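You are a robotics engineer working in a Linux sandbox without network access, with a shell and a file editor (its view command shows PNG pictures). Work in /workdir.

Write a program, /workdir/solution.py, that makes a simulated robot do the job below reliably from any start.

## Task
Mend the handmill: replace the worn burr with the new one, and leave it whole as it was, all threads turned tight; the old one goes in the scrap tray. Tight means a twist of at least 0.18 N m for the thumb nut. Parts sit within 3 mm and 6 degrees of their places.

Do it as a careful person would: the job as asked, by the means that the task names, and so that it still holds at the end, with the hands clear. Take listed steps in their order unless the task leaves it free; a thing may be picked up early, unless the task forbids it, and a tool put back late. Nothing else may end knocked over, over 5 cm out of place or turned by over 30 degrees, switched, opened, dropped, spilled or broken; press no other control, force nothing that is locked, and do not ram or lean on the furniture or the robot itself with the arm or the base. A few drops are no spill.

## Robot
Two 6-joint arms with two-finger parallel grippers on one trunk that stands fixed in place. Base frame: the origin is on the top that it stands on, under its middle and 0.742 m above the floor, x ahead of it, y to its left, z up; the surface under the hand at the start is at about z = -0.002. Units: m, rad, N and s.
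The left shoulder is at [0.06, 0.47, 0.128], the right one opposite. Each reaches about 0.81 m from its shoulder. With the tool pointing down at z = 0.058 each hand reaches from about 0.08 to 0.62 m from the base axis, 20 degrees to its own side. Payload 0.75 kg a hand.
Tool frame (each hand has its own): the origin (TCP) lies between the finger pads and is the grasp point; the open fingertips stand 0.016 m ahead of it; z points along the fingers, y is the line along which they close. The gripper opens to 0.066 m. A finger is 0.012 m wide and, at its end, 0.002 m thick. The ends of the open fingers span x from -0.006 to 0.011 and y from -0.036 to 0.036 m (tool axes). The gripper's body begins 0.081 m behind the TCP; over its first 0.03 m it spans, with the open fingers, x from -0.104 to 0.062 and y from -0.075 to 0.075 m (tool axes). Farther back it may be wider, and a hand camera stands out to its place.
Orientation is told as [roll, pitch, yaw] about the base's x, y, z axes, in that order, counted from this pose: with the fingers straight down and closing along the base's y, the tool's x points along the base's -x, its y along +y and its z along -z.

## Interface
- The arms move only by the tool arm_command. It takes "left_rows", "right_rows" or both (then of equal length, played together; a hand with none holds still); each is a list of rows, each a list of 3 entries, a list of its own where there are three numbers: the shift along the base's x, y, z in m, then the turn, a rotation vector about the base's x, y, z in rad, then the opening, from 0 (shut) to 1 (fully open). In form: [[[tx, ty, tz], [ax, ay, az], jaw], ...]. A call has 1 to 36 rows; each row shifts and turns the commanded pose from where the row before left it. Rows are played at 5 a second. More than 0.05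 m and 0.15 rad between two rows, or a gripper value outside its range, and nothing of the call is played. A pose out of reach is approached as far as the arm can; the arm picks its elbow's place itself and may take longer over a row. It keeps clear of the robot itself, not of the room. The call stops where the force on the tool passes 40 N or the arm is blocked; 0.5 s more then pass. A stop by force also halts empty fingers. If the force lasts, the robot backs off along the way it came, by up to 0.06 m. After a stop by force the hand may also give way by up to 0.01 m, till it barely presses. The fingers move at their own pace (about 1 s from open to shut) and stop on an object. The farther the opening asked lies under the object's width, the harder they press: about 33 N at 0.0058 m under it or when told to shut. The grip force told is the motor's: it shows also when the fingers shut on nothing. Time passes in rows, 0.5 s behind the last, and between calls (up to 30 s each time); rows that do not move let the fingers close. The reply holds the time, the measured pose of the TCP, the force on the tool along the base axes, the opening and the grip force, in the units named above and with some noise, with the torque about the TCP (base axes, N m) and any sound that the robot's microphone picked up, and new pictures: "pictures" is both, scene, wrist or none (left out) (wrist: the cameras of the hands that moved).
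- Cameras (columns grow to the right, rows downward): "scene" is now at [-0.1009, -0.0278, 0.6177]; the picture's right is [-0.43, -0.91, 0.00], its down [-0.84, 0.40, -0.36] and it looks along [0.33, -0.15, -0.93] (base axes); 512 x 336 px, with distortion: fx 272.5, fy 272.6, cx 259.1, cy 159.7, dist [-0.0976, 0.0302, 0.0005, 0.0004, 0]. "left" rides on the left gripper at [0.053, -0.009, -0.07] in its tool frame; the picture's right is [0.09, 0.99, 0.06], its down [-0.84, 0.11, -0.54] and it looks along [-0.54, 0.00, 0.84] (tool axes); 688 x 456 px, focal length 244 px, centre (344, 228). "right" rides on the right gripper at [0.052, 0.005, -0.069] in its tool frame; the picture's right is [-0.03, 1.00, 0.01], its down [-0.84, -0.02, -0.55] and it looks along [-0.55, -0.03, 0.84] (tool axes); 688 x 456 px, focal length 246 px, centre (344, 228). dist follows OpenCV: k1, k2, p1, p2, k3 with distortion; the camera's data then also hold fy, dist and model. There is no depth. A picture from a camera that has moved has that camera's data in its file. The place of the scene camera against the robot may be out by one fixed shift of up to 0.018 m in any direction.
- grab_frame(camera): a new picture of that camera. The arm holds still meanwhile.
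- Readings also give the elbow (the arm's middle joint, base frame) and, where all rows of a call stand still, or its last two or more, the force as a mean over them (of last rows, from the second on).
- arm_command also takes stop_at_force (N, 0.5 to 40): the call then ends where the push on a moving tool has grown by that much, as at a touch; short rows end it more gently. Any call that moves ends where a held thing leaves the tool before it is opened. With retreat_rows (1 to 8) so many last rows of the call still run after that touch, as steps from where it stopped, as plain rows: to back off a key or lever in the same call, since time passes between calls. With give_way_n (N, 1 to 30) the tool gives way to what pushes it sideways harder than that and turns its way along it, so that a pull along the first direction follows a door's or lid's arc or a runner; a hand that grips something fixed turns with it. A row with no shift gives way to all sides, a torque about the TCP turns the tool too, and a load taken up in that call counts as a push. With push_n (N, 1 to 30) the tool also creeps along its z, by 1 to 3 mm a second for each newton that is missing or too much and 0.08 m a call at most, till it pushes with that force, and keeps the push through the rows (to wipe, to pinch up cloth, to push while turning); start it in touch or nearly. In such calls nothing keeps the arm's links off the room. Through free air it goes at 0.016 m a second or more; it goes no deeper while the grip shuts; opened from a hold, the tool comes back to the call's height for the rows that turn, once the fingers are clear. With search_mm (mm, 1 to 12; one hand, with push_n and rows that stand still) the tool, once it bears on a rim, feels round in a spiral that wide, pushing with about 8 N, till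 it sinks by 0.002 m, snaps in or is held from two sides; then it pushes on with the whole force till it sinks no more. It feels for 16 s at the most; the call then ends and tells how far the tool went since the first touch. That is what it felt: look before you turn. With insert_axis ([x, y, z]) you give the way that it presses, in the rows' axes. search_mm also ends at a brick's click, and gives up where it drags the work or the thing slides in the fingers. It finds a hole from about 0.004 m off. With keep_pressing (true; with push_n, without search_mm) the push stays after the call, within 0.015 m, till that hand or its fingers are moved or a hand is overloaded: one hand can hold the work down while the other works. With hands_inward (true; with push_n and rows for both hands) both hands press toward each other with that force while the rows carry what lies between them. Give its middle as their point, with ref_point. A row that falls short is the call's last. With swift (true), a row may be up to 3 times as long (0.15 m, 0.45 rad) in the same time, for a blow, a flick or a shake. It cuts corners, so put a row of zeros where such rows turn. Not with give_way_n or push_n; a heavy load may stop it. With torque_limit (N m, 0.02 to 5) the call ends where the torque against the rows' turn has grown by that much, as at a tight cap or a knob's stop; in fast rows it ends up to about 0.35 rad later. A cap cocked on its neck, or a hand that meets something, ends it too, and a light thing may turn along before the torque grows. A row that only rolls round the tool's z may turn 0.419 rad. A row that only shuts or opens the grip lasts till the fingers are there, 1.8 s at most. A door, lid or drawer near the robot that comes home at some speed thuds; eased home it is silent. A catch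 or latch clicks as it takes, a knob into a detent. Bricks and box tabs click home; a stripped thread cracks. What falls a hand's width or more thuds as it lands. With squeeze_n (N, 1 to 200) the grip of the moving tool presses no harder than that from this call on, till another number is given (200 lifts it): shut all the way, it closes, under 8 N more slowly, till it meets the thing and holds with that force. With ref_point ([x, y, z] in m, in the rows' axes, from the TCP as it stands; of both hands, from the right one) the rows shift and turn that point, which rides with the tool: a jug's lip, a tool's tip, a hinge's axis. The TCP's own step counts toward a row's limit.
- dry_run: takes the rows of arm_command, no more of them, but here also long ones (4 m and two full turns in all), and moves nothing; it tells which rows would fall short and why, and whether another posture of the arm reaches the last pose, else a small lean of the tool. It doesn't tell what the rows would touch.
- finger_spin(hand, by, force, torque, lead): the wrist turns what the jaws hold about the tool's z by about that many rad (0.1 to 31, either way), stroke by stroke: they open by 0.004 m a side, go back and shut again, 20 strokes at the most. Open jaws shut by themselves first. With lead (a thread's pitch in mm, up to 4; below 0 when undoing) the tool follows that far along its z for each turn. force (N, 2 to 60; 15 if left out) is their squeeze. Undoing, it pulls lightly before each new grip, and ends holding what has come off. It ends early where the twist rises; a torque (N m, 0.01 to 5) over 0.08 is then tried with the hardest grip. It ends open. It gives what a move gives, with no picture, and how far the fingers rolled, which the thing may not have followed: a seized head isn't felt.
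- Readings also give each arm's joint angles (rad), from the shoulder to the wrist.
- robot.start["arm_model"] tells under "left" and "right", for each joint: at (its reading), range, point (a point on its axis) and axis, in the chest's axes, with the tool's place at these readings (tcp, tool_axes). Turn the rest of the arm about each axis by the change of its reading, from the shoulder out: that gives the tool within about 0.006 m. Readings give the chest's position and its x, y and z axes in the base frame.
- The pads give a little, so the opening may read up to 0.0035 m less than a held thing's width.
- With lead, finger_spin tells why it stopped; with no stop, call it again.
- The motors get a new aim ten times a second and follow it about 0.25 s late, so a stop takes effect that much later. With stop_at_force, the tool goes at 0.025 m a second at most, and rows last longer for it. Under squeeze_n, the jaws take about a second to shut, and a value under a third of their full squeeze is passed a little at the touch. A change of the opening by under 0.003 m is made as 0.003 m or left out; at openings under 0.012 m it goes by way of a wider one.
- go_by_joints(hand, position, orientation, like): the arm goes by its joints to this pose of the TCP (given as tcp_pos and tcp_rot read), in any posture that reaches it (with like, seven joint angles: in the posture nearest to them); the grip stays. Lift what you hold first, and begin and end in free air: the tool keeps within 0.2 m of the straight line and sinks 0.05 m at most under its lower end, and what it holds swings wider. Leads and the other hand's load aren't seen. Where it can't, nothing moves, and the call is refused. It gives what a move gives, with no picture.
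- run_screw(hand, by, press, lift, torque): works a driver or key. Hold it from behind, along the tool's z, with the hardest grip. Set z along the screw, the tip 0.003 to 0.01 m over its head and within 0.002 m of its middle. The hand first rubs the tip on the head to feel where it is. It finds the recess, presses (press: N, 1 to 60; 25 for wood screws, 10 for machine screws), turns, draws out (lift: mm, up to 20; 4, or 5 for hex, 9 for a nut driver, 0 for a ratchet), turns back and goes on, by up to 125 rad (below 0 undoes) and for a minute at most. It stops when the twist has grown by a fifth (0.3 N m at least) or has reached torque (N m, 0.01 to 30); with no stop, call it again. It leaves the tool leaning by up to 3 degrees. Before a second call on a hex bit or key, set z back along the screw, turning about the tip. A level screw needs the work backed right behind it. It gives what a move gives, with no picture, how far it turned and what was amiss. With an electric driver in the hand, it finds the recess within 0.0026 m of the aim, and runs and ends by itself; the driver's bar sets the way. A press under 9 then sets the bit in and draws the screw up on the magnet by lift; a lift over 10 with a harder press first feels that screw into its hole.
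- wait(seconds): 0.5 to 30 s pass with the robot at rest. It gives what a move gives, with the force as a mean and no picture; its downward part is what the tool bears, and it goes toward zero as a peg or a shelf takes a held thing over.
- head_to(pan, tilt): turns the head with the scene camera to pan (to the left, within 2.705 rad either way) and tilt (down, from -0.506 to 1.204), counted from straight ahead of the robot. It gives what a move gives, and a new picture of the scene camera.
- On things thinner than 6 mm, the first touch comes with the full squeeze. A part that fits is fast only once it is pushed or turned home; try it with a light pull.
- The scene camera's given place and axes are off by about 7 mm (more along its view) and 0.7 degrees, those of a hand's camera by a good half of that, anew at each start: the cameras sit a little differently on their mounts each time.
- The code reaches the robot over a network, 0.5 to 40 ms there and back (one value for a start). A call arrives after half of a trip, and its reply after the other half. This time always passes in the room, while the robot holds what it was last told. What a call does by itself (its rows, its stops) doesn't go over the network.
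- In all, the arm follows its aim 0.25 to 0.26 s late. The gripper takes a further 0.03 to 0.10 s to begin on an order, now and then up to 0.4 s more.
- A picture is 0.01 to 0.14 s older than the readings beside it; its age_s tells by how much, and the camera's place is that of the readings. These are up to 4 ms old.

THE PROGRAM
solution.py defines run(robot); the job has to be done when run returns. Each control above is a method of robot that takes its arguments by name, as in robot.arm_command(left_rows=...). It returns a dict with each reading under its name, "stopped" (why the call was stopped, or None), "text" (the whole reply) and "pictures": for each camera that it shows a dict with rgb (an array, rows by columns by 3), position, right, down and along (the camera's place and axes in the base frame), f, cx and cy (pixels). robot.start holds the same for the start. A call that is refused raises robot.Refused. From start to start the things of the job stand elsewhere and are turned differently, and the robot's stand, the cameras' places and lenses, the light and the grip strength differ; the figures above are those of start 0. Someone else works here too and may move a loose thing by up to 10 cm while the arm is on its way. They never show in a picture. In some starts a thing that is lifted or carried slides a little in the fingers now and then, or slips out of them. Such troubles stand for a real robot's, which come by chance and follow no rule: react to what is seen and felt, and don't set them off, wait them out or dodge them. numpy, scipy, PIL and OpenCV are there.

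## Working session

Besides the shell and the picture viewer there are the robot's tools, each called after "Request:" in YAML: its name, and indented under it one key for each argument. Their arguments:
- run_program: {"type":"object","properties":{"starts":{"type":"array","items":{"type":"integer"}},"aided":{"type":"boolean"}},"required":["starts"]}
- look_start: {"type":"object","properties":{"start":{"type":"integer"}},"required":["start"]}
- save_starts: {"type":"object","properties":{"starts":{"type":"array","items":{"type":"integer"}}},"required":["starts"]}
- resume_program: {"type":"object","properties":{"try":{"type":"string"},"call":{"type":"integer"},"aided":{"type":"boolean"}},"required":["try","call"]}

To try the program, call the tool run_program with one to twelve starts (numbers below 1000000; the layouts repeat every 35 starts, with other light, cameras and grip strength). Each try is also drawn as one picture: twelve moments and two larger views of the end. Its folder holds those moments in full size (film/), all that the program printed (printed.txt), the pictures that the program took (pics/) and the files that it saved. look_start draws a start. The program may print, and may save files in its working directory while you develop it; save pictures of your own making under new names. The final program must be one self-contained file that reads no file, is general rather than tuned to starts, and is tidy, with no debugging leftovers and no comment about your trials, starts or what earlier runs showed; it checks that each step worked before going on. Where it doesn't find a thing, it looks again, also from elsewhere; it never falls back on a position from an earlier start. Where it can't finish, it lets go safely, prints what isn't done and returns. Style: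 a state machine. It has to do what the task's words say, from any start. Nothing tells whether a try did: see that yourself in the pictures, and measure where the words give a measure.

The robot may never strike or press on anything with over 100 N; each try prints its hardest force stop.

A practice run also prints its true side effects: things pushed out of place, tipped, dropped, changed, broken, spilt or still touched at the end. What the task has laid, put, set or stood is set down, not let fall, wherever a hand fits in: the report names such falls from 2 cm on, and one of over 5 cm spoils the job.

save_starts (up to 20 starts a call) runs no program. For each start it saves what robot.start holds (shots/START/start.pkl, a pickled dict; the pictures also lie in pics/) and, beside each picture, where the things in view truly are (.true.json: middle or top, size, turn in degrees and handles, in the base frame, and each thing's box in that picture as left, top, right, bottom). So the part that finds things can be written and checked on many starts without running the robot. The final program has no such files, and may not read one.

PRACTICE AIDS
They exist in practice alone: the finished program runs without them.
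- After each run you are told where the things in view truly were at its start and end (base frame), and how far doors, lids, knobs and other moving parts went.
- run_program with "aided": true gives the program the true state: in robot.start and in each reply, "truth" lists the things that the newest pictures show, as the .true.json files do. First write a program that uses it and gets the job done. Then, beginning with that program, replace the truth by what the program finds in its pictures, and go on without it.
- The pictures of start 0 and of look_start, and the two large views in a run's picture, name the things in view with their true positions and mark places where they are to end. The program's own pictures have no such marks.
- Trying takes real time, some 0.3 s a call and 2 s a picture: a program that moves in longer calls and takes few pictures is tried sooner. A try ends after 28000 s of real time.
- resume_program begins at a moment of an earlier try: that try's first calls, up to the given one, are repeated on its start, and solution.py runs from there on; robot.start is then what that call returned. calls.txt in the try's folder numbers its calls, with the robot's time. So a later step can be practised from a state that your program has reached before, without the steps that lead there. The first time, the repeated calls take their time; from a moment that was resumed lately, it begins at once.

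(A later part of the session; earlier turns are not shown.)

```bash
cd /workdir && cat src/b_parts.py src/d_arm.py
```

```text
# ---------------------------------------------------------------------------- the mill

SPINDLE_TOP, HOPPER_TOP = 183.0, 84.2
MILL_BASE = placed(
    Board(oblong(75.1, 68.2, 0), oblong(75.1, 68.2, 8.3)),
    Block(square(53.6, 8.3), square(53.6, 62.0)),
    Board(square(58.8, 61.2), square(58.8, 63.6)),
    Turned((46.5, 63.6), (46.5, 67.2), (44.5, 69.5), (30.1, 69.5), (30.1, 73.3), (27, 76.5), (0, 76.5),
           faint=(2, 5)),
    Block(square(7.3, 76.5), square(7.3, 81.3)),
    Block(square(7.3, 81.3), square(6.1, 85.0)),
    Turned((3.8, 85.0), (3.8, 182.0), (2.8, SPINDLE_TOP), (0, SPINDLE_TOP), faint=(0, 1)))
BURR = placed(
    Turned((0, 0), (27.1, 0), (27.1, 12.4), (9, 12.4), faint=(3,)),
    Hole(square(8.1, 0), square(8.1, 12.4)))
RUNNER = placed(
    Turned((0, 0), (27.2, 0), (27.2, 8.0), (11.7, 13.0), (11.7, 72.5), (0, 72.5)),
    Block(square(6.8, 72.5), square(6.8, 82.2)),
    Block(square(6.8, 82.2), square(5.4, 84.1)),
    Turned((4.6, 84.1)))
HOPPER = placed(
    Turned((30.7, 0), (34.9, 0), (34.9, 34.6), (22.8, 44.3), (22.8, 52.9), (45.4, 69.7), (45.4, HOPPER_TOP),
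           (42.4, HOPPER_TOP), (42.4, 71.8), (19.2, 54.1), (0, 44.0)))
CRANK = (placed(Turned((0, 0), (14.5, 0), (14.5, 12.5), (8, 12.5), (8, 0), faint=(3, 4)),
                Hole(square(7.1, 0), square(7.1, 12.5)))
         + placed(Board(oblong(41, 6.7, 0), oblong(41, 6.7, 4.7)), x=50.5)
         + placed(Turned((5.7, 4.7), (5.7, 11.2), (10.5, 16.8), (11.9, 32.2), (10.8, 41.1), (0, 44.5),
                         faint=(1, 3)), x=82.9))
NUT = placed(Turned((0, 0), (4.4, 0), (9.2, 0), (9.2, 3.8), (14.5, 3.8), (14.5, 15.2), (14.1, 15.5), (4.4, 15.5),
                    (0, 15.5)))

ON_MILL, IN_HAND, ON_TABLE = "on the mill", "in a hand", "on the table"
IN_TRAY, LOST = "in the scrap tray", "not found"


@dataclass
class Hold:
    """A way to grip a part, from several sides round an upright line through it. Lengths are in mm."""
    width: float              # what lies between the pads
    tips: tuple               # where the middle of the fingertips goes, from the foot of the line
    tilts: list               # how far the fingers may point forward from the line, rad
    sides: int = 24
    x: float = 0.0            # where the line is
    beyond: float = 0.0       # how much farther the tips go, the way the fingers point

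    @property
    def opening(self):
        return min(self.width + 17, 66) * MM


@dataclass(eq=False)
class Part:
    """A loose part of the mill. Lengths are in the mm of its pieces."""
    name: str
    home: str                 # the side of the hand that takes it off the mill and puts it back
    pieces: list
    bulk: tuple               # upright columns that it fills: x, radius and top
    ways: int                 # how many ways round it fits
    seat: float               # height of its foot on the mill
    gates: tuple              # heights of its foot where it has to slip over something
    rests: tuple              # the turns about its x at which it can come to rest, rad
    holds: tuple              # the usual way to grip it, then others for when it has strayed
    landmark: bool = False    # it still sits exactly as the maker put it
    fell: bool = False        # it has been dropped or lost from sight
    tipped: float = 0.0       # the one of its rests in which it was seen last
    hold: Hold = None         # the one of its holds that is in use
    side: str = "right"       # the side of the hand that works on it now
    place: str = ON_MILL
    pose: np.ndarray = field(default_factory=frame)    # against its seat, the tool or the room

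    def __post_init__(self):
        self.hold = self.holds[0]

    @property
    def astray(self):
        """It has to be set down anew before its usual hold will do."""
        return self.hold is not self.holds[0]


def make_parts():
    burr = dict(pieces=BURR, bulk=((0, 27, 12.4),), ways=4, seat=76.5, gates=(SPINDLE_TOP, 85), rests=(0, np.pi / 2),
                holds=(Hold(54.2, (3.5, 0, 5.8), [0.68]), Hold(54.2, (0, 0, 6.2), span(2.4, 0.2), beyond=5)))
    return (Part("thumb nut", "left", NUT, bulk=((0, 14.4, 15.5),), ways=12,
                 seat=174.1, gates=(SPINDLE_TOP,), rests=(0, np.pi / 2, np.pi),
                 holds=(Hold(28.8, (-1.5, 0, 3.5), [0.0]), Hold(28.8, (0, 0, 9.6), span(2.4, 0.12), 12, beyond=7))),
            Part("crank", "left", CRANK, bulk=((0, 14.5, 12.5), (40, 14.5, 5), (83, 12, 44.5)), ways=1,
                 seat=161.7, gates=(SPINDLE_TOP, 173), rests=(0, 1.4, -1.4),
                 holds=(Hold(13.4, (0, 0, -2), [0.2], 2, x=27),
                        Hold(23.4, (0, 0, 27), span(1.5, 0.15), 12, x=82.9, beyond=8),
                        Hold(29.0, (0, 0, 6.2), span(0.9, 0.15), 2, beyond=6))),
            Part("hopper", "left", HOPPER, bulk=((0, 45.4, HOPPER_TOP),), ways=12,
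                 seat=69.5, gates=(SPINDLE_TOP, 98, 78), rests=(0, 1.42, np.pi), landmark=True,
                 holds=(Hold(3.0, (0, 44, 74), [0.35]), Hold(4.0, (0, 44, 80), span(0.9, 0.15), beyond=7),
                        Hold(4.2, (0, 32.8, 6), [2.3, 2.45, -2.3, -2.45], beyond=10))),
            Part("runner", "right", RUNNER, bulk=((0, 27, 13), (0, 12, 84.1)), ways=4,
                 seat=88.9, gates=(SPINDLE_TOP, 97), rests=(0, 1.82), landmark=True,
                 holds=(Hold(23.0, (4, 0, 44), [0.5]), Hold(23.0, (0, 0, 42), span(1.8, 0.15), beyond=9))),
            Part("worn burr", "right", landmark=True, **burr),
            Part("new burr", "right", place=LOST, **burr))


class Trouble(Exception):
    """A step did not work out."""


class Slipped(Trouble):
    """The part is no longer in the fingers."""


# ---------------------------------------------------------------------------- the arms

class Link:
    """The robot, and its newest readings."""

    def __init__(self, robot):
        self.robot, self.readings = robot, robot.start

    def call(self, control, **arguments):
        try:
            reply = getattr(self.robot, control)(**arguments)
        except self.robot.Refused as refusal:
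            raise Trouble(f"the robot refused {control}: {refusal}") from refusal
        if "left_tcp_pos" in reply:
            self.readings = reply
        return reply

    def picture(self, camera):
        return self.call("grab_frame", camera=camera)["pictures"][camera]


class Chain:
    """The six joints of an arm."""

    JOINTS = [0, 1, 3, 4, 5, 6]

    def __init__(self, start, side):
        model = start["arm_model"][side]
        chest = frame(squared_up(start["chest axes"]), start["chest position"])
        self.at, self.limits, points, axes = (np.array(model[key], float)[self.JOINTS]
                                              for key in ("at", "range", "point", "axis"))
        self.points = apply(chest, points)
        self.axes = axes / norm(axes, axis=1, keepdims=True) @ chest[:3, :3].T
        self.tool = chest @ frame(squared_up(model["tool_axes"]), model["tcp"])
        self.limits += [0.07, -0.07]
        self.limits[2, 0], self.limits[3], self.limits[4, 0] = 0.45, (-1.6, 1.6), 0.25

    def forward(self, q):
        """The tool's pose, and how it turns and shifts with each joint."""
        pose, axes, points = np.eye(4), [], []
        for axis, point, angle in zip(self.axes, self.points, q - self.at):
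            axes.append(pose[:3, :3] @ axis)
            points.append(apply(pose, point))
            swing = cv2.Rodrigues(axis * angle)[0]
            pose = pose @ frame(swing, point - swing @ point)
        pose = pose @ self.tool
        return pose, np.hstack([axes, np.cross(axes, pose[:3, 3] - points)]).T

    def bearing(self, point):
        return np.arctan2(point[1] - self.points[0, 1], point[0] - self.points[0, 0])

    def solve(self, pose, near=None):
        """Joint angles that give the pose, whatever their limits, or None."""
        if near is None:
            bearing = self.bearing(apply(pose, [0, 0, -0.2]))
            roll, sense = wrap(bearing - np.arctan2(-pose[0, 1], pose[1, 1])), self.axes[0, 2]
            near = [sense * bearing, 0.2, 1.6, 0, 1.2, sense * roll]
        q = np.array(near, float)
        for _ in range(25):
            reached, slopes = self.forward(q)
            miss = offset(pose, reached)
            if norm(miss) < 2e-5:
                return q
            step = np.linalg.solve(slopes.T @ slopes + 1e-6 * np.eye(6), slopes.T @ miss)
            q += step / max(1, 2 * abs(step).max())
        return None

    def slack(self, q):
        return np.minimum(q - self.limits[:, 0], self.limits[:, 1] - q).min()

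    def allows(self, q, slack=0.0):
        return q is not None and self.slack(q) > slack

    def error_modes(self, q):
        """Ways in which the tool may lie off its reading: stand, joint zeros and sag."""
        pose, slopes = self.forward(q)
        lever = pose[:3, 3] - self.points[1]
        return np.hstack([0.005 * np.hstack([np.eye(3), np.cross(np.eye(3), lever)]).T,
                          0.003 * np.eye(6)[:, 3:], 0.03 * slopes, 0.03 * slopes[:, 1:5] * slopes[5, 1:5]])


Stance = namedtuple("Stance", "side load q modes")
Sighting = namedtuple("Sighting", "stance reading mount eye noise")


class Calibration:
    """The mill's pose and size and the errors of the arms' readings, learnt together from
    every sighting of the mill by Gaussian process regression."""

    MILL_SPREAD = np.array([0.03, 0.03, 0.03, 0.15, 0.05])
    LOCAL_SPREAD = np.array([0.003] * 3 + [0.0007] * 3)

    def __init__(self):
        self.start_at(frame())

    def start_at(self, mill):
        self.mill, self.unit = mill, MM
        self.sightings, self.weights, self.change = [], [], np.zeros(5)

    def likeness(self, a, b):
        if a.side != b.side:
            return np.zeros((6, 6))
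        near = np.exp(-2 * norm(a.q - b.q) ** 2) * (1 if a.load is b.load else 0.3)
        return a.modes @ b.modes.T + np.diag(near * self.LOCAL_SPREAD ** 2)

    def error(self, stance):
        return sum((self.likeness(stance, seen.stance) @ weight
                    for seen, weight in zip(self.sightings, self.weights)), np.zeros(6))

    def add(self, arm, eye, weight):
        """Takes in that the arm's camera was found at a pose in the mill's frame."""
        noise = np.linalg.inv(weight / 2 + np.eye(6)) + np.diag([0.001 ** 2] * 3 + [0.0002 ** 2] * 3)
        self.sightings = self.sightings[:40] + self.sightings[40:][-40:]
        self.sightings.append(Sighting(arm.stance(arm.joints()), arm.reading(), arm.camera,
                                       frame(eye[:3, :3], eye[:3, 3] / self.unit), noise))
        joint = np.block([[self.likeness(a.stance, b.stance) + (a is b) * a.noise
                           for b in self.sightings] for a in self.sightings])
        for _ in range(2):
            errors, levers = map(np.concatenate, zip(*map(self.shown_error, self.sightings)))
            spread = levers * self.MILL_SPREAD
            weights = np.linalg.solve(joint + spread @ spread.T, errors - levers @ self.change)
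            change = -self.MILL_SPREAD * (spread.T @ weights)
            x, y, z, yaw, growth = change - self.change
            self.mill, self.unit = moved(self.mill, np.array([0, 0, yaw, x, y, z])), self.unit * np.exp(growth)
            self.weights, self.change = weights.reshape(-1, 6), change

    def shown_error(self, seen):
        """The error of the reading that a sighting shows, and how it hangs on the mill's
        place, heading and size."""
        eye = self.mill @ frame(seen.eye[:3, :3], seen.eye[:3, 3] * self.unit)
        tool = eye @ inverse(seen.mount)
        return offset(tool, seen.reading), np.c_[
            np.eye(6)[:, 3:], np.r_[0, 0, 1, np.cross([0, 0, 1], (tool - self.mill)[:3, 3])],
            np.r_[0, 0, 0, (eye - self.mill)[:3, 3]]]


class Arm:
    """One arm. Its joints are soft and stick, so each is aimed a little beyond its goal: by the
    friction's play in the way it has to go, and by a bias that is learnt from where it ends."""

    FULL_GAP = 0.066
    PLAY = np.array([0.004, 0.009, 0.004, 0.0015, 0.0015, 0.002])

    def __init__(self, link, side, calibration):
        self.link, self.side, self.calibration = link, side, calibration
        self.chain = Chain(link.robot.start, side)
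        self.aim = self.reading()
        self.bias = np.array([0, -0.008, -0.01, 0, 0.004, 0])
        self.jaw = 1.0
        self.load = None
        self.camera = None
        self.place_camera(link.robot.start["pictures"][side])

    def tells(self, what):
        return np.array(self.link.readings[f"{self.side}_{what}"], float)

    def reading(self):
        return frame(Rotation.from_euler("xyz", self.tells("tcp_rot")).as_matrix() @ DOWN,
                     self.tells("tcp_pos"))

    def gap(self):
        return float(self.tells("finger_gap"))

    def twist(self):
        """The torque with which the tool turns what it holds about its z."""
        return -self.tells("moment") @ self.reading()[:3, 2]

    def borne(self):
        """Whether the tool is pushed up by more than the joints' friction could feign."""
        return self.tells("ft_force")[2] > 12

    def joints(self):
        told = self.tells("joint angles")[Chain.JOINTS]
        fine = self.chain.solve(self.reading(), told)
        return told if fine is None else fine

    def stance(self, q):
        return Stance(self.side, self.load, q, self.chain.error_modes(q))

    def pose(self):
        """Where the tool truly is."""
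        return moved(self.reading(), self.calibration.error(self.stance(self.joints())))

    def posture(self, pose, near=None):
        """Joint readings at which the tool truly is at the pose, or None."""
        q = self.chain.solve(pose) if near is None else near
        for _ in range(3):
            if q is not None:
                q = self.chain.solve(moved(pose, -self.calibration.error(self.stance(q))), q)
        return q if self.chain.allows(q) else None

    def place_camera(self, picture):
        """Finds the camera's pose on the tool from the open fingers in its picture."""
        view = View(picture, inverse(self.reading()) @ camera_pose(picture))
        aside = span(0.009, MM)
        poses = variations(frame(), view.pose, 0, 0, 0, aside, aside, span(0.01, 2 * MM))
        fit = view.fit(Body(placed(FingerEdges(self.FULL_GAP))), frame(), view.pose,
                       [0.009] * 3 + [0.005] * 3, poses)
        if fit.quality > 0.6:
            self.camera = inverse(fit.pose) @ view.pose

    def send(self, poses, swing=0.148, **options):
        """Plays tool poses as rows that turn by swing at most. True if a stop that was asked for ended them."""
        aims = []
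        for start, end in zip([self.aim] + poses, poses):
            whole = offset(end, start)
            count = int(max(norm(whole[:3]) / swing, norm(whole[3:]) / 0.04)) + 1
            aims += [moved(start, whole * (row + 1) / count) for row in range(count)]
        for first in range(0, len(aims), 36):
            batch = aims[first:first + 36]
            steps = [offset(end, start) for start, end in zip([self.aim] + batch, batch)]
            rows = [[step[3:].tolist(), step[:3].tolist(), float(self.jaw)] for step in steps]
            reply = self.link.call("arm_command", **{f"{self.side}_rows": rows}, **options)
            why = reply["stopped"] or ("out of reach" if "out of reach" in reply["text"] else "")
            self.aim = self.reading() if why else batch[-1]
            if self.load and ("left the tool" in why or self.gap() < 0.1 * MM * self.load.hold.width):
                raise Slipped(f"the {self.load.name} slipped out of the fingers")
            if why and "asked" not in why:
                raise Trouble(f"the {self.side} arm was held up: {why}")
            if why:
                return True
        return False

    def drive(self, path, learn=True):
        """Leads the joints along a path."""
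        ways = np.clip((path[-1] - self.joints()) / 0.0015, -1, 1)
        aims = np.array(path) + self.bias + self.PLAY * ways
        self.send([self.chain.forward(q)[0] for q in aims])
        if learn and not self.borne():
            miss = np.clip(path[-1] - self.joints(), -0.03, 0.03)
            self.bias = np.clip(self.bias + miss * np.clip(abs(miss) / 0.01, 0.3, 0.8), -0.07, 0.07)

    def glide(self, goal, step=0.006, learn=True):
        """Moves the tool in a straight line, by about step m a row."""
        start, q = self.reading(), self.joints()
        last = self.posture(goal, q)
        if last is None:
            raise Trouble(f"the {self.side} arm cannot reach there")
        whole = offset(self.chain.forward(last)[0], start)
        count = int(max(norm(whole[3:]) / step, norm(whole[:3]) / 0.06)) + 2
        path = [self.chain.solve(moved(start, whole * share), q + share * (last - q))
                for share in np.arange(1, count + 1) / count]
        self.drive([q for q in path if q is not None], learn)

    def settle(self, goal, within=1.2 * MM, height=1.7 * MM):
        """Glides until the tool, or the foot of what it holds, is that near to its goal."""
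        point = self.load.pose if self.load else frame()
        for _ in range(7):
            self.glide(goal)
            miss = offset(goal @ point, self.pose() @ point)
            if self.borne() or norm(miss[3:] / [within, within, height]) < 1 and norm(miss[:3]) < 0.015:
                return

    def touch_down(self, start, reach=0.035):
        """Lowers the tool in small steps from a pose until something holds it back, and eases off."""
        self.settle(start, height=2.5 * MM)
        for depth in np.arange(0.005, reach, 0.0025):
            self.glide(shift(z=-depth) @ start, 0.003, learn=False)
            if self.borne() or self.pose()[2, 3] > start[2, 3] - depth + 0.005:
                return self.glide(self.pose(), learn=False)
        raise Trouble(f"the {self.side} hand feels nothing under it")

    def wiggle(self, goal):
        """Presses the load toward a goal of the tool, circling and twisting less and less."""
        foot, q = goal @ self.load.pose, self.joints()
        path = [self.posture(moved(foot, share * np.array([0, 0, 0.06 * np.sin(0.7 * row), 0.004 * np.cos(row),
                                                           0.004 * np.sin(row), 0])) @ inverse(self.load.pose), q)
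                for row, share in enumerate(np.linspace(1, 0, 20))]
        self.drive([q for q in path if q is not None], learn=False)

    def open(self, gap=FULL_GAP):
        self.jaw, self.load = min(gap / self.FULL_GAP, 1.0), None
        self.send([self.aim] * 2)

    def shut(self):
        self.jaw = 0.0
        self.send([self.aim] * 2)

    def roll(self, angle):
        self.send([self.aim @ turn(z=angle / 2), self.aim @ turn(z=angle)], swing=0.405)

    def screw(self, axis, angle, rise=0.0, step=0.145, **options):
        """Turns the tool about the z of a pose, and rises along it."""
        axis = inverse(self.pose()) @ axis
        shares = np.linspace(0, 1, int(abs(angle) / step) + 2)[1:]
        return self.send([self.aim @ axis @ shift(z=rise * share) @ turn(z=angle * share) @ inverse(axis)
                          for share in shares], **options)
```

```bash
cd /workdir && cat src/a_geom.py src/c_view.py
```

```text
"""Mends the handmill: takes it apart, swaps the worn burr for the new one and rebuilds it.

Things are found by fitting their outlines to the pictures. The mill is screwed down, so it
also serves as the reference against which the arms' readings are corrected.
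"""
from collections import namedtuple
from contextlib import suppress
from dataclasses import dataclass, field
from functools import cached_property
from itertools import islice, product

import cv2
import numpy as np
from scipy.spatial.transform import Rotation

MM = 0.001
DOWN = np.diag([-1.0, 1.0, -1.0])
norm = np.linalg.norm


# ---------------------------------------------------------------------------- poses

def frame(axes=np.eye(3), origin=(0, 0, 0)):
    pose = np.eye(4)
    pose[:3, :3], pose[:3, 3] = axes, origin
    return pose


def shift(x=0.0, y=0.0, z=0.0):
    return frame(origin=(x, y, z))


def turn(x=0.0, y=0.0, z=0.0):
    return frame(cv2.Rodrigues(np.array([x, y, z], float))[0])


def inverse(pose):
    return frame(pose[:3, :3].T, -pose[:3, :3].T @ pose[:3, 3])


def apply(pose, points):
    return np.asarray(points) @ pose[:3, :3].T + pose[:3, 3]


def squared_up(columns):
    u, _, v = np.linalg.svd(np.transpose(columns))
    return u @ v


def offset(pose, start):
    """Turn and shift, along the outer axes, that lead from start to pose."""
    spin = Rotation.from_matrix(pose[:3, :3] @ start[:3, :3].T).as_rotvec()
    return np.r_[spin, pose[:3, 3] - start[:3, 3]]


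def moved(start, step):
    return frame(turn(*step[:3])[:3, :3] @ start[:3, :3], start[:3, 3] + step[3:])


def heading(pose):
    return np.arctan2(pose[1, 0], pose[0, 0])


def lean(pose):
    return np.arccos(np.clip(pose[2, 2], -1, 1))


def upright(pose):
    return shift(*pose[:3, 3]) @ turn(z=heading(pose))


def apart(a, b):
    """Level distance between two poses."""
    return norm(a[:2, 3] - b[:2, 3])


def wrap(angle, period=2 * np.pi):
    return (angle + period / 2) % period - period / 2


def span(half, step):
    count = int(half / step + 1e-6)
    return np.arange(-count, count + 1) * step


# ---------------------------------------------------------------------------- shapes
# Each piece gives the edges that an eye would see on it, as rows of point and tangent, and
# tells which points it hides from that eye. Pieces are measured in mm.

def line(a, b, count=None):
    a, b = np.asarray(a, float), np.asarray(b, float)
    length = norm(b - a)
    count = count or int(length ** 0.7) + 1
    share = (np.arange(count)[:, None] + 0.8) / (count + 0.6)
    return np.hstack([a + share * (b - a), np.tile((b - a) / length, (count, 1))])


def ring(radius, z):
    count = int(9 * radius ** 0.5)
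    angle = (np.arange(count) + 0.5) * 2 * np.pi / count
    cos, sin = np.cos(angle), np.sin(angle)
    return np.c_[radius * cos, radius * sin, 0 * cos + z, -sin, cos, 0 * cos]


class Turned:
    """A surface of revolution through (radius, z) corners; faint corners show no edge."""

    def __init__(self, *corners, faint=()):
        self.corners, self.faint = corners, faint

    def edges(self, eye):
        found = [ring(r, z) for i, (r, z) in enumerate(self.corners) if r and i not in self.faint]
        for (r0, z0), (r1, z1) in zip(self.corners, self.corners[1:]):
            if z1 - z0 < 3.5:
                continue
            cosine = (r0 + (r1 - r0) * (eye[2] - z0) / (z1 - z0)) / (norm(eye[:2]) + 1e-9)
            for side in (1, -1) if abs(cosine) < 0.9 else ():
                angle = np.arctan2(eye[1], eye[0]) + side * np.arccos(cosine)
                out = np.array([np.cos(angle), np.sin(angle)])
                found.append(line([*r0 * out, z0], [*r1 * out, z1]))
        return found

    def hides(self, points, eye):
        reach = norm(eye - points, axis=1)
        (x, y, z), (dx, dy, dz) = points.T, (eye - points).T / reach
        hidden = np.zeros(len(points), bool)
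        for (r0, z0), (r1, z1) in zip(self.corners, self.corners[1:]):
            if z0 == z1:
                t = (z0 - z) / dz
                r = np.hypot(x + t * dx, y + t * dy)
                hidden |= (t > 1.5) & (t < reach) & ((r - r0) * (r - r1) < 0)
                continue
            slope = (r1 - r0) / (z1 - z0)
            r = r0 + slope * (z - z0)
            a, b = dx * dx + dy * dy - (slope * dz) ** 2, x * dx + y * dy - r * slope * dz
            root = np.sqrt(b * b - a * (x * x + y * y - r * r))
            for t in ((root - b) / a, (-root - b) / a):
                hidden |= (t > 1.5) & (t < reach) & ((z + t * dz - z0) * (z + t * dz - z1) < 0)
        return hidden


class Block:
    """A solid between two rectangles, each given as (x from, x to, y from, y to, z)."""

    SKIN = 0.2

    def __init__(self, low, high):
        self.low, self.high = np.array(low, float), np.array(high, float)

    def corners(self):
        return [[(level[i], level[j], level[4]) for i, j in ((0, 2), (1, 2), (1, 3), (0, 3))]
                for level in (self.low, self.high)]

    def edges(self, eye):
        low, high = self.corners()
        return [line(high[i], other) for i in range(4) for other in (high[i - 1], low[i])]

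    def outside(self, points):
        x, y, z = np.atleast_2d(points).T
        share = (z[:, None] - self.low[4]) / (self.high[4] - self.low[4])
        x0, x1, y0, y1, _ = (self.low + share * (self.high - self.low)).T
        return np.c_[x0 - x, x - x1, y0 - y, y - y1, self.low[4] - z, z - self.high[4]] + self.SKIN

    def hides(self, points, eye):
        here, there = self.outside(points), self.outside(eye)
        crossing = here / (here - there)
        enters = np.where(there < here, crossing, 0).max(1)
        leaves = np.where(there < here, 1, crossing).min(1)
        return np.maximum(enters, 0) < np.minimum(leaves, 1)


class Board(Block):
    """A level board with rounded edges, of which only the outline shows."""

    SKIN = 0.8

    def edges(self, eye, rounding=1.7):
        found = []
        for out, (up, z) in product(((1, 0, 0), (0, 1, 0), (-1, 0, 0), (0, -1, 0)),
                                    ((1, self.high[4]), (-1, self.low[4]))):
            out, half = np.array(out, float), np.array([self.high[1], self.high[3], 0])
            along = np.array([-out[1], out[0], 0])
            middle = out * (half - rounding) + [0, 0, z - up * rounding]
            sight = eye - middle
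            if (sight @ out > 0) != (up * sight[2] > 0):
                normal = abs(sight[2]) * out + [0, 0, up * abs(sight @ out)]
                middle += rounding * normal / norm(normal)
                found.append(line(middle - along * half, middle + along * half))
        return found


class Hole(Block):
    """The mouth of a square hole."""

    def edges(self, eye):
        return super().edges(eye)[::2]

    def hides(self, points, eye):
        return np.zeros(len(points), bool)


def oblong(a, b, z):
    return -a, a, -b, b, z


def square(a, z):
    return oblong(a, a, z)


class Body:
    """Pieces, each at its own (x, y, z), that move together; unit turns their mm into m."""

    def __init__(self, pieces, unit=MM):
        self.pieces, self.unit = pieces, unit

    def edges(self, eye):
        rows = np.vstack([edge + np.r_[at, 0, 0, 0] for piece, at in self.pieces
                          for edge in piece.edges(eye / self.unit - at)])
        return rows[:, :3] * self.unit, rows[:, 3:]

    def hides(self, points, eye):
        with np.errstate(all="ignore"):
            return np.any([piece.hides(points / self.unit - at, eye / self.unit - at)
                           for piece, at in self.pieces], axis=0)


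def placed(*pieces, x=0.0, z=0.0):
    return [(piece, np.array([x, 0.0, z])) for piece in pieces]


def fingers(gap):
    """Both fingers in the tool frame, a little oversize, for what they hide."""
    pieces = []
    for side in (1, -1):
        def level(x0, x1, inner, outer, z):
            return (x0, x1, *sorted([side * (gap / MM / 2 + inner), side * (gap / MM / 2 + outer)]), z)
        tip, middle = level(-1.8, 9.7, -0.8, 3, 16.5), level(-17, 18, 3, 21, -25)
        pieces += [Block(middle, tip), Block(level(-32, 30, 7, 45, -66), middle)]
    return Body(placed(*pieces))


class FingerEdges:
    """The three sharp edges of each fingertip, which place a hand's camera on its tool."""

    def __init__(self, gap):
        self.half = gap / MM / 2

    def edges(self, eye):
        found = []
        for side in (1, -1):
            def at(x, out, z):
                return x, side * (self.half + out), z
            found += [line(at(-1.4, 0.1, 14.4), at(-18.9, 4.92, -34.6), 30),
                      line(at(-0.3, 0, 15.4), at(8.0, 0, 15.3), 8),
                      line(at(8.9, 2.43, 14.3), at(16.9, 19.28, -24.7), 30)]
        return found

    def hides(self, points, eye):
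        return np.zeros(len(points), bool)


# ---------------------------------------------------------------------------- seeing

Fit = namedtuple("Fit", "pose quality weight")
NO_FIT = Fit(None, 0.0, None)


def ranked(fits):
    return sorted(fits, key=lambda fit: -fit.quality)


def camera_pose(picture):
    axes = squared_up([picture["right"], picture["down"], picture["along"]])
    return frame(axes, picture["position"])


def variations(pose, pivot, *choices):
    """The pose moved by every combination of turns and shifts along the pivot's axes."""
    steps = np.array(list(product(*[np.atleast_1d(choice) for choice in choices])), float)
    moves = np.tile(np.eye(4), (len(steps), 1, 1))
    moves[:, :3, :3], moves[:, :3, 3] = Rotation.from_rotvec(steps[:, :3]).as_matrix(), steps[:, 3:]
    return pivot @ moves @ inverse(pivot) @ pose


class View:
    """A picture, the place of its camera, and the (body, pose) pairs that block its sight."""

    DIRECTIONS = 16

    def __init__(self, picture, pose, blockers=()):
        self.picture, self.pose, self.blockers = picture, pose, list(blockers)
        self.rgb = np.asarray(picture["rgb"], np.float32)
        self.size = np.array(self.rgb.shape[1::-1])

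    @cached_property
    def slopes(self):
        """Products of the colour gradients, in units of what stands out from the grain."""
        smooth = cv2.GaussianBlur(self.rgb, (0, 0), 0.9)
        gx, gy = cv2.Sobel(smooth, -1, 1, 0) / 8, cv2.Sobel(smooth, -1, 0, 1) / 8
        light = (cv2.GaussianBlur(smooth.mean(2), (0, 0), 4) + 30) / 130
        slopes = np.dstack([(gx * gx).sum(2), (gx * gy).sum(2), (gy * gy).sum(2)])
        slopes /= light[..., None] ** 2
        grain = np.percentile(slopes[..., 0] + slopes[..., 2], 35)
        return slopes / np.float32(1.5 + 3 * grain)

    @staticmethod
    def across(slopes, nx, ny):
        """How strong an edge is whose normal is (nx, ny)."""
        xx, xy, yy = np.moveaxis(slopes, -1, 0)
        return np.sqrt(np.maximum(5 * (xx * nx * nx + 2 * xy * nx * ny + yy * ny * ny) - 4 * (xx + yy), 0))

    @cached_property
    def edge_maps(self):
        maps = []
        for angle in np.arange(self.DIRECTIONS, dtype=np.float32) * np.pi / self.DIRECTIONS:
            strength = self.across(self.slopes, -np.sin(angle), np.cos(angle)) ** 2
            maps.append(np.pad(cv2.GaussianBlur(strength / (strength + 3), (0, 0), 1.0), 1))
        return np.array(maps)

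    def project(self, points):
        local = apply(inverse(self.pose), points)
        depth = np.maximum(local[..., 2], 1e-3)
        x, y = np.clip(local[..., 0] / depth, -9, 9), np.clip(local[..., 1] / depth, -9, 9)
        lens = self.picture
        if lens.get("dist") is not None:
            k1, k2, p1, p2, k3 = lens["dist"]
            rr = x * x + y * y
            gain = 1 + rr * (k1 + rr * (k2 + rr * k3))
            gain = np.where(rr < 3, gain, 1)
            x, y = (x * gain + 2 * p1 * x * y + p2 * (rr + 2 * x * x),
                    y * gain + 2 * p2 * x * y + p1 * (rr + 2 * y * y))
        return np.stack([x * lens["f"] + lens["cx"] - 0.5,
                         y * (lens.get("fy") or lens["f"]) + lens["cy"] - 0.5], -1)

    def shows(self, points):
        pixels = self.project(points)
        seen = np.all((pixels > 3) & (pixels < self.size - 4), axis=1)
        for body, pose in self.blockers:
            back = inverse(pose)
            seen &= ~body.hides(apply(back, points), apply(back, self.pose[:3, 3]))
        return seen

    def colours(self, points):
        u, v = np.moveaxis(np.clip(np.rint(self.project(points)), 0, self.size - 1).astype(int), -1, 0)
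        return self.rgb[v, u]

    def outline(self, body, pose):
        eye = apply(inverse(pose), self.pose[:3, 3])
        points, tangents = body.edges(eye)
        seen = np.flatnonzero(~body.hides(points, eye) & self.shows(apply(pose, points)))
        cells = self.project(apply(pose, points[seen])) // 2.5 @ [1, 1000]
        seen = seen[np.sort(np.unique(cells, return_index=True)[1])]
        return points[seen], tangents[seen]

    def scores(self, body, pose, poses, most=160):
        """How well the picture bears out the body at each of many poses near one pose."""
        points, tangents = self.outline(body, pose)
        if len(points) < 15:
            return np.zeros(len(poses))
        some = np.linspace(0, len(points) - 1, min(most, len(points))).astype(int)
        ends = np.array([points[some], points[some] + MM * tangents[some]])[:, None]
        scores = []
        for batch in np.array_split(poses, len(poses) // 1000 + 1):
            pixels, ahead = self.project(ends @ batch[:, :3, :3].transpose(0, 2, 1) + batch[:, None, :3, 3])
            dx, dy = np.moveaxis(ahead - pixels, -1, 0)
            direction = np.rint(np.arctan2(dy, dx) * self.DIRECTIONS / np.pi).astype(int) % self.DIRECTIONS
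            u, v = np.moveaxis(np.clip(pixels + 1.5, 0, self.size + 1).astype(int), -1, 0)
            scores.append(self.edge_maps[direction, v, u].sum(1) / (len(some) + 10))
        return np.concatenate(scores)

    def match(self, pixels, normals, radius):
        """Distance along each normal to the likeliest edge, and the trust in that edge."""
        steps = span(radius + 1, 0.5)
        places = (pixels[:, None] + steps[:, None] * normals[:, None]).astype(np.float32)
        strength = self.across(cv2.remap(self.slopes, places, None, cv2.INTER_CUBIC),
                               normals[:, :1], normals[:, 1:])
        before, at, after = strength[:, :-2], strength[:, 1:-1], strength[:, 2:]
        trust = ((at >= before) & (at > after) & (at > 1)) * at / (at + 3)
        best = np.arange(len(at)), np.argmax(trust * np.exp(-(steps[1:-1] / radius) ** 2), axis=1)
        bend = np.minimum(before[best] - 2 * at[best] + after[best], -1e-6)
        return steps[1:-1][best[1]] + np.clip((before[best] - after[best]) / bend, -1, 1) / 4, trust[best]

    def refine(self, body, pose, expected, pivot, spread, radii=(5, 4, 3, 2, 2, 1.5)):
        """Pulls the body's outline onto the picture's edges. It is taken to lie near the expected
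        pose: within spread, three turns and three shifts along the pivot's axes."""
        prior = 0.5 / np.square(spread)
        for radius in radii:
            points, tangents = self.outline(body, pose)
            if len(points) < 15:
                return NO_FIT
            places = apply(pose, points)
            pixels = self.project(places)
            normals = (self.project(apply(pose, points + 1e-5 * tangents)) - pixels) @ [[0, 1], [-1, 0]]
            normals /= norm(normals, axis=1, keepdims=True) + 1e-12
            distance, trust = self.match(pixels, normals, radius)
            motions = [np.cross(axis, places - pivot[:3, 3]) for axis in pivot[:3, :3].T] + list(pivot[:3, :3].T)
            slope = np.array([((self.project(places + 1e-5 * motion) - pixels) * normals).sum(1) / 1e-5
                              for motion in motions])
            astray = offset(inverse(pivot) @ pose @ inverse(expected) @ pivot, np.eye(4))
            left = distance
            for _ in range(5):
                weighted = slope * trust / (1 + (left / (0.5 * radius)) ** 2) ** 2
                weight = weighted @ slope.T
                step = np.linalg.solve(weight + np.diag(prior), weighted @ distance - prior * astray)
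                left = distance - step @ slope
            pose = pivot @ moved(np.eye(4), step) @ inverse(pivot) @ pose
        borne_out = np.minimum(2 * trust, 1) * (abs(left) < 1)
        return Fit(pose, borne_out.sum() / (len(points) + 10), weight)

    def fit(self, body, expected, pivot, spread, poses, tries=3):
        """Refines the expected pose and the likeliest of many others, and returns the best."""
        scores = self.scores(body, expected, poses)
        return ranked(self.refine(body, pose, expected, pivot, spread)
                      for pose in [expected, *poses[np.argsort(-scores)[:tries * tries:tries]]])[0]

    def best(self, body, pose, *choices, rest=np.eye(4)):
        poses = variations(pose @ rest, pose, *choices)
        scores = self.scores(body, pose @ rest, poses)
        return Fit(poses[scores.argmax()] @ inverse(rest), scores.max(), None)

    def search(self, body, middle, half, ways, rest=np.eye(4), cell=0.06):
        """Fits, best first, of a body that rests in a given way anywhere in a level field round a middle."""
        if lean(rest):
            core, yaws, slack = body, np.arange(36) * np.pi / 18, 0.1
        else:
            round_pieces = [(piece, at) for piece, at in body.pieces if isinstance(piece, Turned) and not at[0]]
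            core, yaws, slack = Body(round_pieces, body.unit), [0], 0.015
        step = max(1.2 * norm(middle - self.pose[:3, 3]) / self.picture["f"], (2 if lean(rest) else 1.3) * MM)
        around, near = span(cell / 2 + step, step), span(step, step)
        places = [self.best(core, shift(*middle + [x, y, 0]) @ turn(z=yaw), 0, 0, 0, around, around, 0, rest=rest)
                  for x, y, yaw in product(span(half[0], cell), span(half[1], cell), yaws)]
        fits = []
        for place in ranked(places)[:8]:
            pose = ranked(self.best(body, place.pose @ turn(z=yaw), 0, 0, span(0.4, 0.05), near, near, near, rest=rest)
                          for yaw in np.arange(0, 6.28 / ways / len(yaws), np.pi / 4))[0].pose
            fits.append(self.refine(body, pose @ rest, pose @ rest, pose, [slack, slack, 0.1, 0.01, 0.01, 3 * step]))
        return ranked(fits)


class TableMap:
    """The top of the table as a view shows it, cell by cell."""

    CELL = 0.004

    def __init__(self, view, level):
        x, y = np.meshgrid(np.arange(-0.08, 0.56, self.CELL), span(0.52, self.CELL), indexing="ij")
        self.points = np.dstack([x, y, 0 * x + level])
        self.seen = view.shows(self.points.reshape(-1, 3)).reshape(x.shape)
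        red, green, blue = np.moveaxis(np.log(cv2.medianBlur(view.colours(self.points), 3) + 8), -1, 0)
        self.redness = red - green
        self.tint = np.dstack([red - green, 0.5 * (blue - green), 0.15 * (red + green)])
        self.middle = self.seen & (abs(x - 0.17) < 0.17) & (abs(y) < 0.33)
        self.own_tint = np.median(self.tint[self.middle], axis=0)

    def ring(self, inner, outer):
        radius = np.hypot(*np.meshgrid(*[span(outer, self.CELL)] * 2))
        return np.uint8((radius >= inner) & (radius <= outer))

    def near(self, pose, radius):
        return norm(self.points[..., :2] - pose[:2, 3], axis=2) < radius

    def without_specks(self, cells, radius):
        return cv2.morphologyEx(np.uint8(cells), cv2.MORPH_OPEN, self.ring(0, radius)) > 0

    def depth(self, cells):
        """How far each of the cells lies from their border."""
        return self.CELL * cv2.distanceTransform(np.uint8(cells), cv2.DIST_L2, 5)

    @cached_property
    def bare(self):
        """The cells of the large stretches that have the table's own, even colour."""
        alike = norm(self.tint - self.own_tint, axis=2) < 0.2
        even = norm(cv2.morphologyEx(self.tint, cv2.MORPH_GRADIENT, np.ones((3, 3))), axis=2) < 0.075
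        plain = self.without_specks(self.seen & alike & even, 0.006)
        count, labels = cv2.connectedComponents(np.uint8(plain))
        sizes = np.bincount(labels[self.middle & plain], minlength=count)
        return sizes[labels] > 0.1 * sizes.max()

    def mean(self, values, mask):
        """The mean of the seen values under a mask round each cell, and the share that is seen."""
        total, share = (cv2.filter2D(np.float32(cells), -1, mask / mask.sum(), borderType=cv2.BORDER_CONSTANT)
                        for cells in (values * self.seen, self.seen))
        return total / (share + 1e-3), share

    def changes(self, before):
        """Middles of the patches that look other than in an earlier map, the plainest first."""
        was = (before.tint - before.own_tint) * (self.depth(before.seen) > 0.008)[..., None]
        now = self.tint - self.own_tint
        changed = (np.minimum(norm(now - was, axis=2), 2 * norm(now, axis=2)) > 0.12) & (self.depth(self.seen) > 0.008)
        while True:
            share = np.multiply(*self.mean(changed, self.ring(0, 0.02)))
            if share.max() < 0.1:
                return
            patch = self.near(shift(*self.points.reshape(-1, 3)[share.argmax()]), 0.07)
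            yield self.points[patch & changed].mean(0)[:2]
            changed &= ~patch

    def tray(self):
        """The pose of the tray, told by three sides of its red rim at least, or None."""
        x, y = np.meshgrid(*[span(0.1, self.CELL)] * 2, indexing="ij")
        fits = []
        for yaw in span(np.pi / 2, 0.08):
            u, v = x * np.cos(yaw) + y * np.sin(yaw), y * np.cos(yaw) - x * np.sin(yaw)
            beyond = np.array([u - 0.057, v - 0.048, -u - 0.057, -v - 0.048])
            contrasts = []
            for side in range(4):
                (rim, share), (around, _) = (
                    self.mean(self.redness, (beyond.argmax(0) == side) & (abs(beyond[side] - out) < 0.005))
                    for out in (-0.004, 0.011))
                contrasts.append((rim - np.maximum(around, self.own_tint[0])) * (share > 0.25))
            contrasts = np.sort(contrasts, axis=0)
            score = (contrasts[1] > 0.12) * contrasts.sum(0) * (self.points[..., 0] > -0.03)
            fits.append(Fit(shift(*self.points.reshape(-1, 3)[score.argmax()]) @ turn(z=yaw), score.max(), None))
        best = ranked(fits)[0]
        return best.pose if best.quality > 0.6 else None
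```

```bash
cd /workdir && cat dev/wrap.py dev/sol_drops.py dev/sol_dev.py t.sh r.sh dev/off.py build.sh; ls runs | tail -30
```

```text
"""dev wrapper: logs calls, prints traces, saves checkpoints"""
import sys; sys.path.insert(0,'/workdir/dev'); sys.path.insert(0,'/workdir')
import mend, pickle, time, os, shutil, copy
from mend import *
from base import Log, truth, extra
np.set_printoptions(precision=1,suppress=True,linewidth=190)
TN={'thumb nut':'thumb','crank':'crank','hopper':'brass','runner':'runner','worn burr':'worn','new burr':'new'}
class G: drops=None; way=0; n=0; pic=None; f=None; job=None; views=None; first=None
def say(*a): print(G.n,*a,file=G.f,flush=True)
def sp(p): return f"{p[:3,3]*1e3} r{np.degrees(Rotation.from_matrix(p[:3,:3]).as_euler('xyz'))}"
def patch(cls,name):
    def deco(fn):
        old=getattr(cls,name); setattr(cls,name,lambda s,*a,**k: fn(old,s,*a,**k))
    return deco
@patch(Link,'call')
def _(old,s,name,**k):
    G.n+=1; drop=None
    if name=='arm_command' and G.job and G.drops and G.job.goal:
        arm=G.job.arm; key=arm.side+'_rows'; tag=(G.job.part.name,G.job.goal==ON_MILL)
        if not arm.load: G.way=0
        elif tag in G.drops and key in k:
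            aim=arm.aim; left=2
            for i,row in enumerate(k[key]):
                G.way+=norm(row[0]); aim=moved(aim,np.r_[row[1],row[0]])
                if G.way>G.drops[tag]:
                    row[2]=min(1.,(arm.gap()+.012)/.066); drop=key; left-=1
                    if not left: k[key]=k[key][:i+1]; break
            if drop: say('   DROP',tag,G.drops.pop(tag)); print('(test drop)',tag)
    r=old(s,name,**k)
    if drop:
        G.n+=1; d=offset(arm.reading(),aim); r=dict(old(s,name,**{drop:[[d[3:].tolist(),d[:3].tolist(),row[2]]]})); r['stopped']='the held thing left the tool'
    if r.get('pictures'): G.pic=r
    x=[l for l in extra(r) if 'stops so far' not in l] if name=='arm_command' else 0
    if x: say('   !',x)
    return r
def keep(view,body,fit,tag):
    if G.views and fit.pose is not None: pickle.dump((G.n,tag,fit.quality,view.project(apply(fit.pose,view.outline(body,fit.pose)[0]))),G.views); G.views.flush()
@patch(View,'fit')
def _(old,s,body,*a,**k):
    G.fit=old(s,body,*a,**k); G.body=body; return G.fit
def anchor(b):
    t=G.first; return b.calibration.mill[:3,3]-[*t['centre'][:2],t['foot_top_z'][0]-69.5*b.unit] if t else None
@patch(Bench,'sight_mill')
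def _(old,s,arm,view,near):
    p=inverse(s.calibration.mill)@arm.pose(); vp=view.pose; ok=old(s,arm,view,near); q=inverse(s.calibration.mill)@arm.pose()
    v2=copy.copy(view); v2.pose=vp; keep(v2,G.body,G.fit,'mill')
    raw=inverse(G.fit.pose)@vp@inverse(arm.camera) if G.fit.pose is not None else p
    say(f'   mill {arm.side[0]} q{G.fit.quality:.2f} raw',offset(raw,p)*1e3,'took',offset(q,p)*1e3,f'unit {s.unit*1e3:.3f} yaw {np.degrees(heading(s.calibration.mill)):.1f}',s.calibration.mill[:3,3]*1e3); return ok
@patch(Bench,'measure')
def _(old,s,part,view,*a,**k):
    p=s.pose(part); ok=old(s,part,view,*a,**k); q=s.pose(part); keep(view,G.body,G.fit,part.name); t=truth(G.pic,TN[part.name]); e=''
    if t and G.first: e=f"ERR {(apply(q,np.array([40*(part.name=='crank'),0,part.bulk[-1][2]/2])*s.unit)-anchor(s)-t['centre'])*1e3} yaw {np.degrees(wrap(heading(q)-np.radians(t['yaw']),6.283/part.ways)):.0f} tilt {np.degrees(lean(q)):.0f}/{t['tilt']}"
    say(f'   {part.name} {part.place} q{G.fit.quality:.2f} d',offset(q,p)*1e3,sp(part.pose),e); return ok
@patch(Bench,'candidates')
def _(old,s,part,view,*a):
    r=old(s,part,view,*a); say('   cand',part.name,[(round(float(f.quality),2),f.pose[:3,3]*1e3,round(np.degrees(lean(f.pose)))) for f in r[:2]],(t:=truth(G.pic,TN[part.name])) and (t['centre'],t['tilt']))
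    for f in r[:1]: keep(view,s.body(part),f,'cand')
    return r
@patch(TableMap,'tray')
def _(old,s,*a):
    r=old(s,*a); say('   tray',r is not None and sp(r)); return r
@patch(Bench,'turned_over')
def _(old,s,*a): r=old(s,*a); say('   turned over',r is not None,round(G.fit.quality,2)); return r
@patch(Pilot,'face_table')
def _(old,s,x,y): say('   face',s.arm.side,round(x,3),round(y,3)); old(s,x,y)
@patch(Arm,'shut')
def _(old,s): old(s); say('   shut',s.gap(),s.tells('grasp_force'))
@patch(Arm,'settle')
def _(old,s,goal,*a,**k):
    n=G.n; old(s,goal,*a,**k); say('   settle',G.n-n,offset(s.pose(),goal)*1e3)
@patch(Arm,'glide')
def _(old,s,goal,*a,**k):
    old(s,goal,*a,**k)
    if k.get('learn') is False: say('   push',offset(s.pose(),goal)*1e3,'F',s.tells('ft_force'),f'h {G.job.height():.1f}')
@patch(Arm,'screw')
def _(old,s,*a,**k):
    r=old(s,*a,**k); say(f'   screw {r} q6 {s.joints()[5]:.3f} twist {s.twist():.2f} gap {s.gap()}',(inverse(s.pose())@G.job.bench.on_spindle(183))[:3,3]*1e3,s.tells('ft_force')); return r
STATES='survey choose seek approach take unscrew lift park scrap mount align start_thread screw_down tighten release check inspect recover give_up finish'.split()
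def state(name):
    old=getattr(Job,name)
    def new(s):
        say(name.upper(),s.part.name,f'clock {s.bench.link.readings["clock"]} cpu {time.process_time():.0f} wall {time.time()-G.t0:.0f}')
        link=s.bench.link; r,rd=link.robot,link.readings; link.robot=None; link.readings={k:v for k,v in rd.items() if k!='pictures'}
        pickle.dump((G.n,name,s,G.first),G.ck); G.ck.flush(); link.robot,link.readings=r,rd
        return old(s)
    setattr(Job,name,new)
for n in STATES:
    if hasattr(Job,n): state(n)
def checkpoints(run):
    import glob; f=open(sorted(glob.glob('/workdir/runs/'+run.rstrip('/')+'*'))[0]+'/ck.pkl','rb')
    while True:
        try: yield pickle.load(f)
        except EOFError: return
def go(robot,resume=None,log=True,drops=None,most=6):
    G.drops=drops
    G.f=open('trace.txt','w'); G.ck=open('ck.pkl','wb'); G.views=open('views.pkl','wb'); G.t0=time.time()
    if log: robot=Log(robot)
    if resume:
        n,name,job,G.first=[c for c in checkpoints(resume[0]) if c[0]==resume[1]][-1]; G.job=job
        job.bench.link.robot=robot; job.bench.link.readings={**job.bench.link.readings,**robot.start}; first=getattr(job,resume[2] if len(resume)>2 else name)
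        for p,q in zip(job.bench.parts,make_parts()):
            p.hold=q.holds[[h is p.hold for h in p.holds].index(True) if p.hold else 0]
            for k,v in vars(q).items():
                if k not in('landmark','place','pose','side','tipped','fell','hold'): setattr(p,k,v)
        keepsurvey=Job.survey
        def once(s): Job.survey=keepsurvey; return first
        Job.survey=once
    else:
        G.first=truth(robot.start,'brass'); G.job=job=Job(robot)
    job.run(); say('END',f'cpu {time.process_time():.0f} wall {time.time()-G.t0:.0f}')
import sys; sys.path.insert(0,'/workdir/dev')
import wrap, numpy as np
def run(robot):
    rng=np.random.default_rng()
    tags=[(n,False) for n in ('thumb nut','crank','hopper','runner','worn burr')]+[(n,True) for n in ('new burr','runner','hopper','crank','thumb nut')]
    drops={tags[i]:rng.uniform(.03,.42) for i in [*rng.choice(5,2,replace=False),*5+rng.choice(5,2,replace=False)]}
    wrap.go(robot,drops=drops)
import sys; sys.path.insert(0,'/workdir/dev')
import wrap
def run(robot): wrap.go(robot)
#!/bin/sh
# t.sh run from to : compact trace
awk -v a=$2 -v b=$3 '$1>=a && $1<=b' $(ls -d runs/$1* | head -1)/trace.txt | sed -E 's/ +/ /g; s/\[ /[/g; s/ \]/]/g; s/ took \[[^]]*\]//; s/ cpu.*//; s/ yaw -?[0-9.]+ \[.*//; s/(on the mill|in a hand|on the table|in the scrap tray) //' | cut -c1-150
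#!/bin/sh
# r.sh run lines max : trace before each RECOVER
./t.sh $1 0 9999 | sed -E 's/ d \[[^]]*\]//' | grep -B$2 -m${3:-9} RECOVER
"""offline: at(run,call) -> job with that call's readings, view"""
import sys; sys.path.insert(0,'/workdir/dev'); sys.path.insert(0,'/workdir')
from lg import *; from base import truth
import mend; from mend import *
from functools import cache
np.set_printoptions(precision=1,suppress=True,linewidth=190)
load=cache(load)
@cache
def cks(run):
    f=open(sorted(glob.glob('/workdir/runs/'+run.rstrip('/')+'*'))[0]+'/ck.pkl','rb'); out=[]
    while True:
        try: out.append(pickle.load(f))
        except EOFError: return out
def at(run,call,after=True):
    import copy
    L=load(run); c=([c for c in cks(run) if c[0]>=call]+cks(run)[-1:])[0] if after else [c for c in cks(run) if c[0]<call][-1]
    job=copy.deepcopy(c[2]); b=job.bench; j=call
    for p,q in zip(b.parts,make_parts()):
        p.hold=q.holds[[h is p.hold for h in p.holds].index(True) if p.hold else 0]
        for k,v in vars(q).items():
            if k not in('landmark','place','pose','side','tipped','fell','hold'): setattr(p,k,v)
    while 'left_tcp_pos' not in L[j][2]: j-=1
    b.link.readings=L[j][2]; view=None
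    if L[call][2].get('pictures'):
        side=list(L[call][2]['pictures'])[0]; P=pic(L[call],side)
        view=View(P,b.scene_error@camera_pose(P) if side=='scene' else b.arms[side].pose()@b.arms[side].camera)
    return job,b,view
cd /workdir; cat src/*.py > mend.py
030_start19
030_start20
030_start21
030_start22
030_start23
030_start24
030_start28
031_start14
031_start15
031_start20
031_start25
031_start26
031_start8
032_start27
032_start29
032_start3
032_start30
032_start31
032_start32
032_start33
032_start34
033_start30
034_start27
034_start29
034_start3
034_start30
034_start31
034_start32
034_start34
034_start5
```

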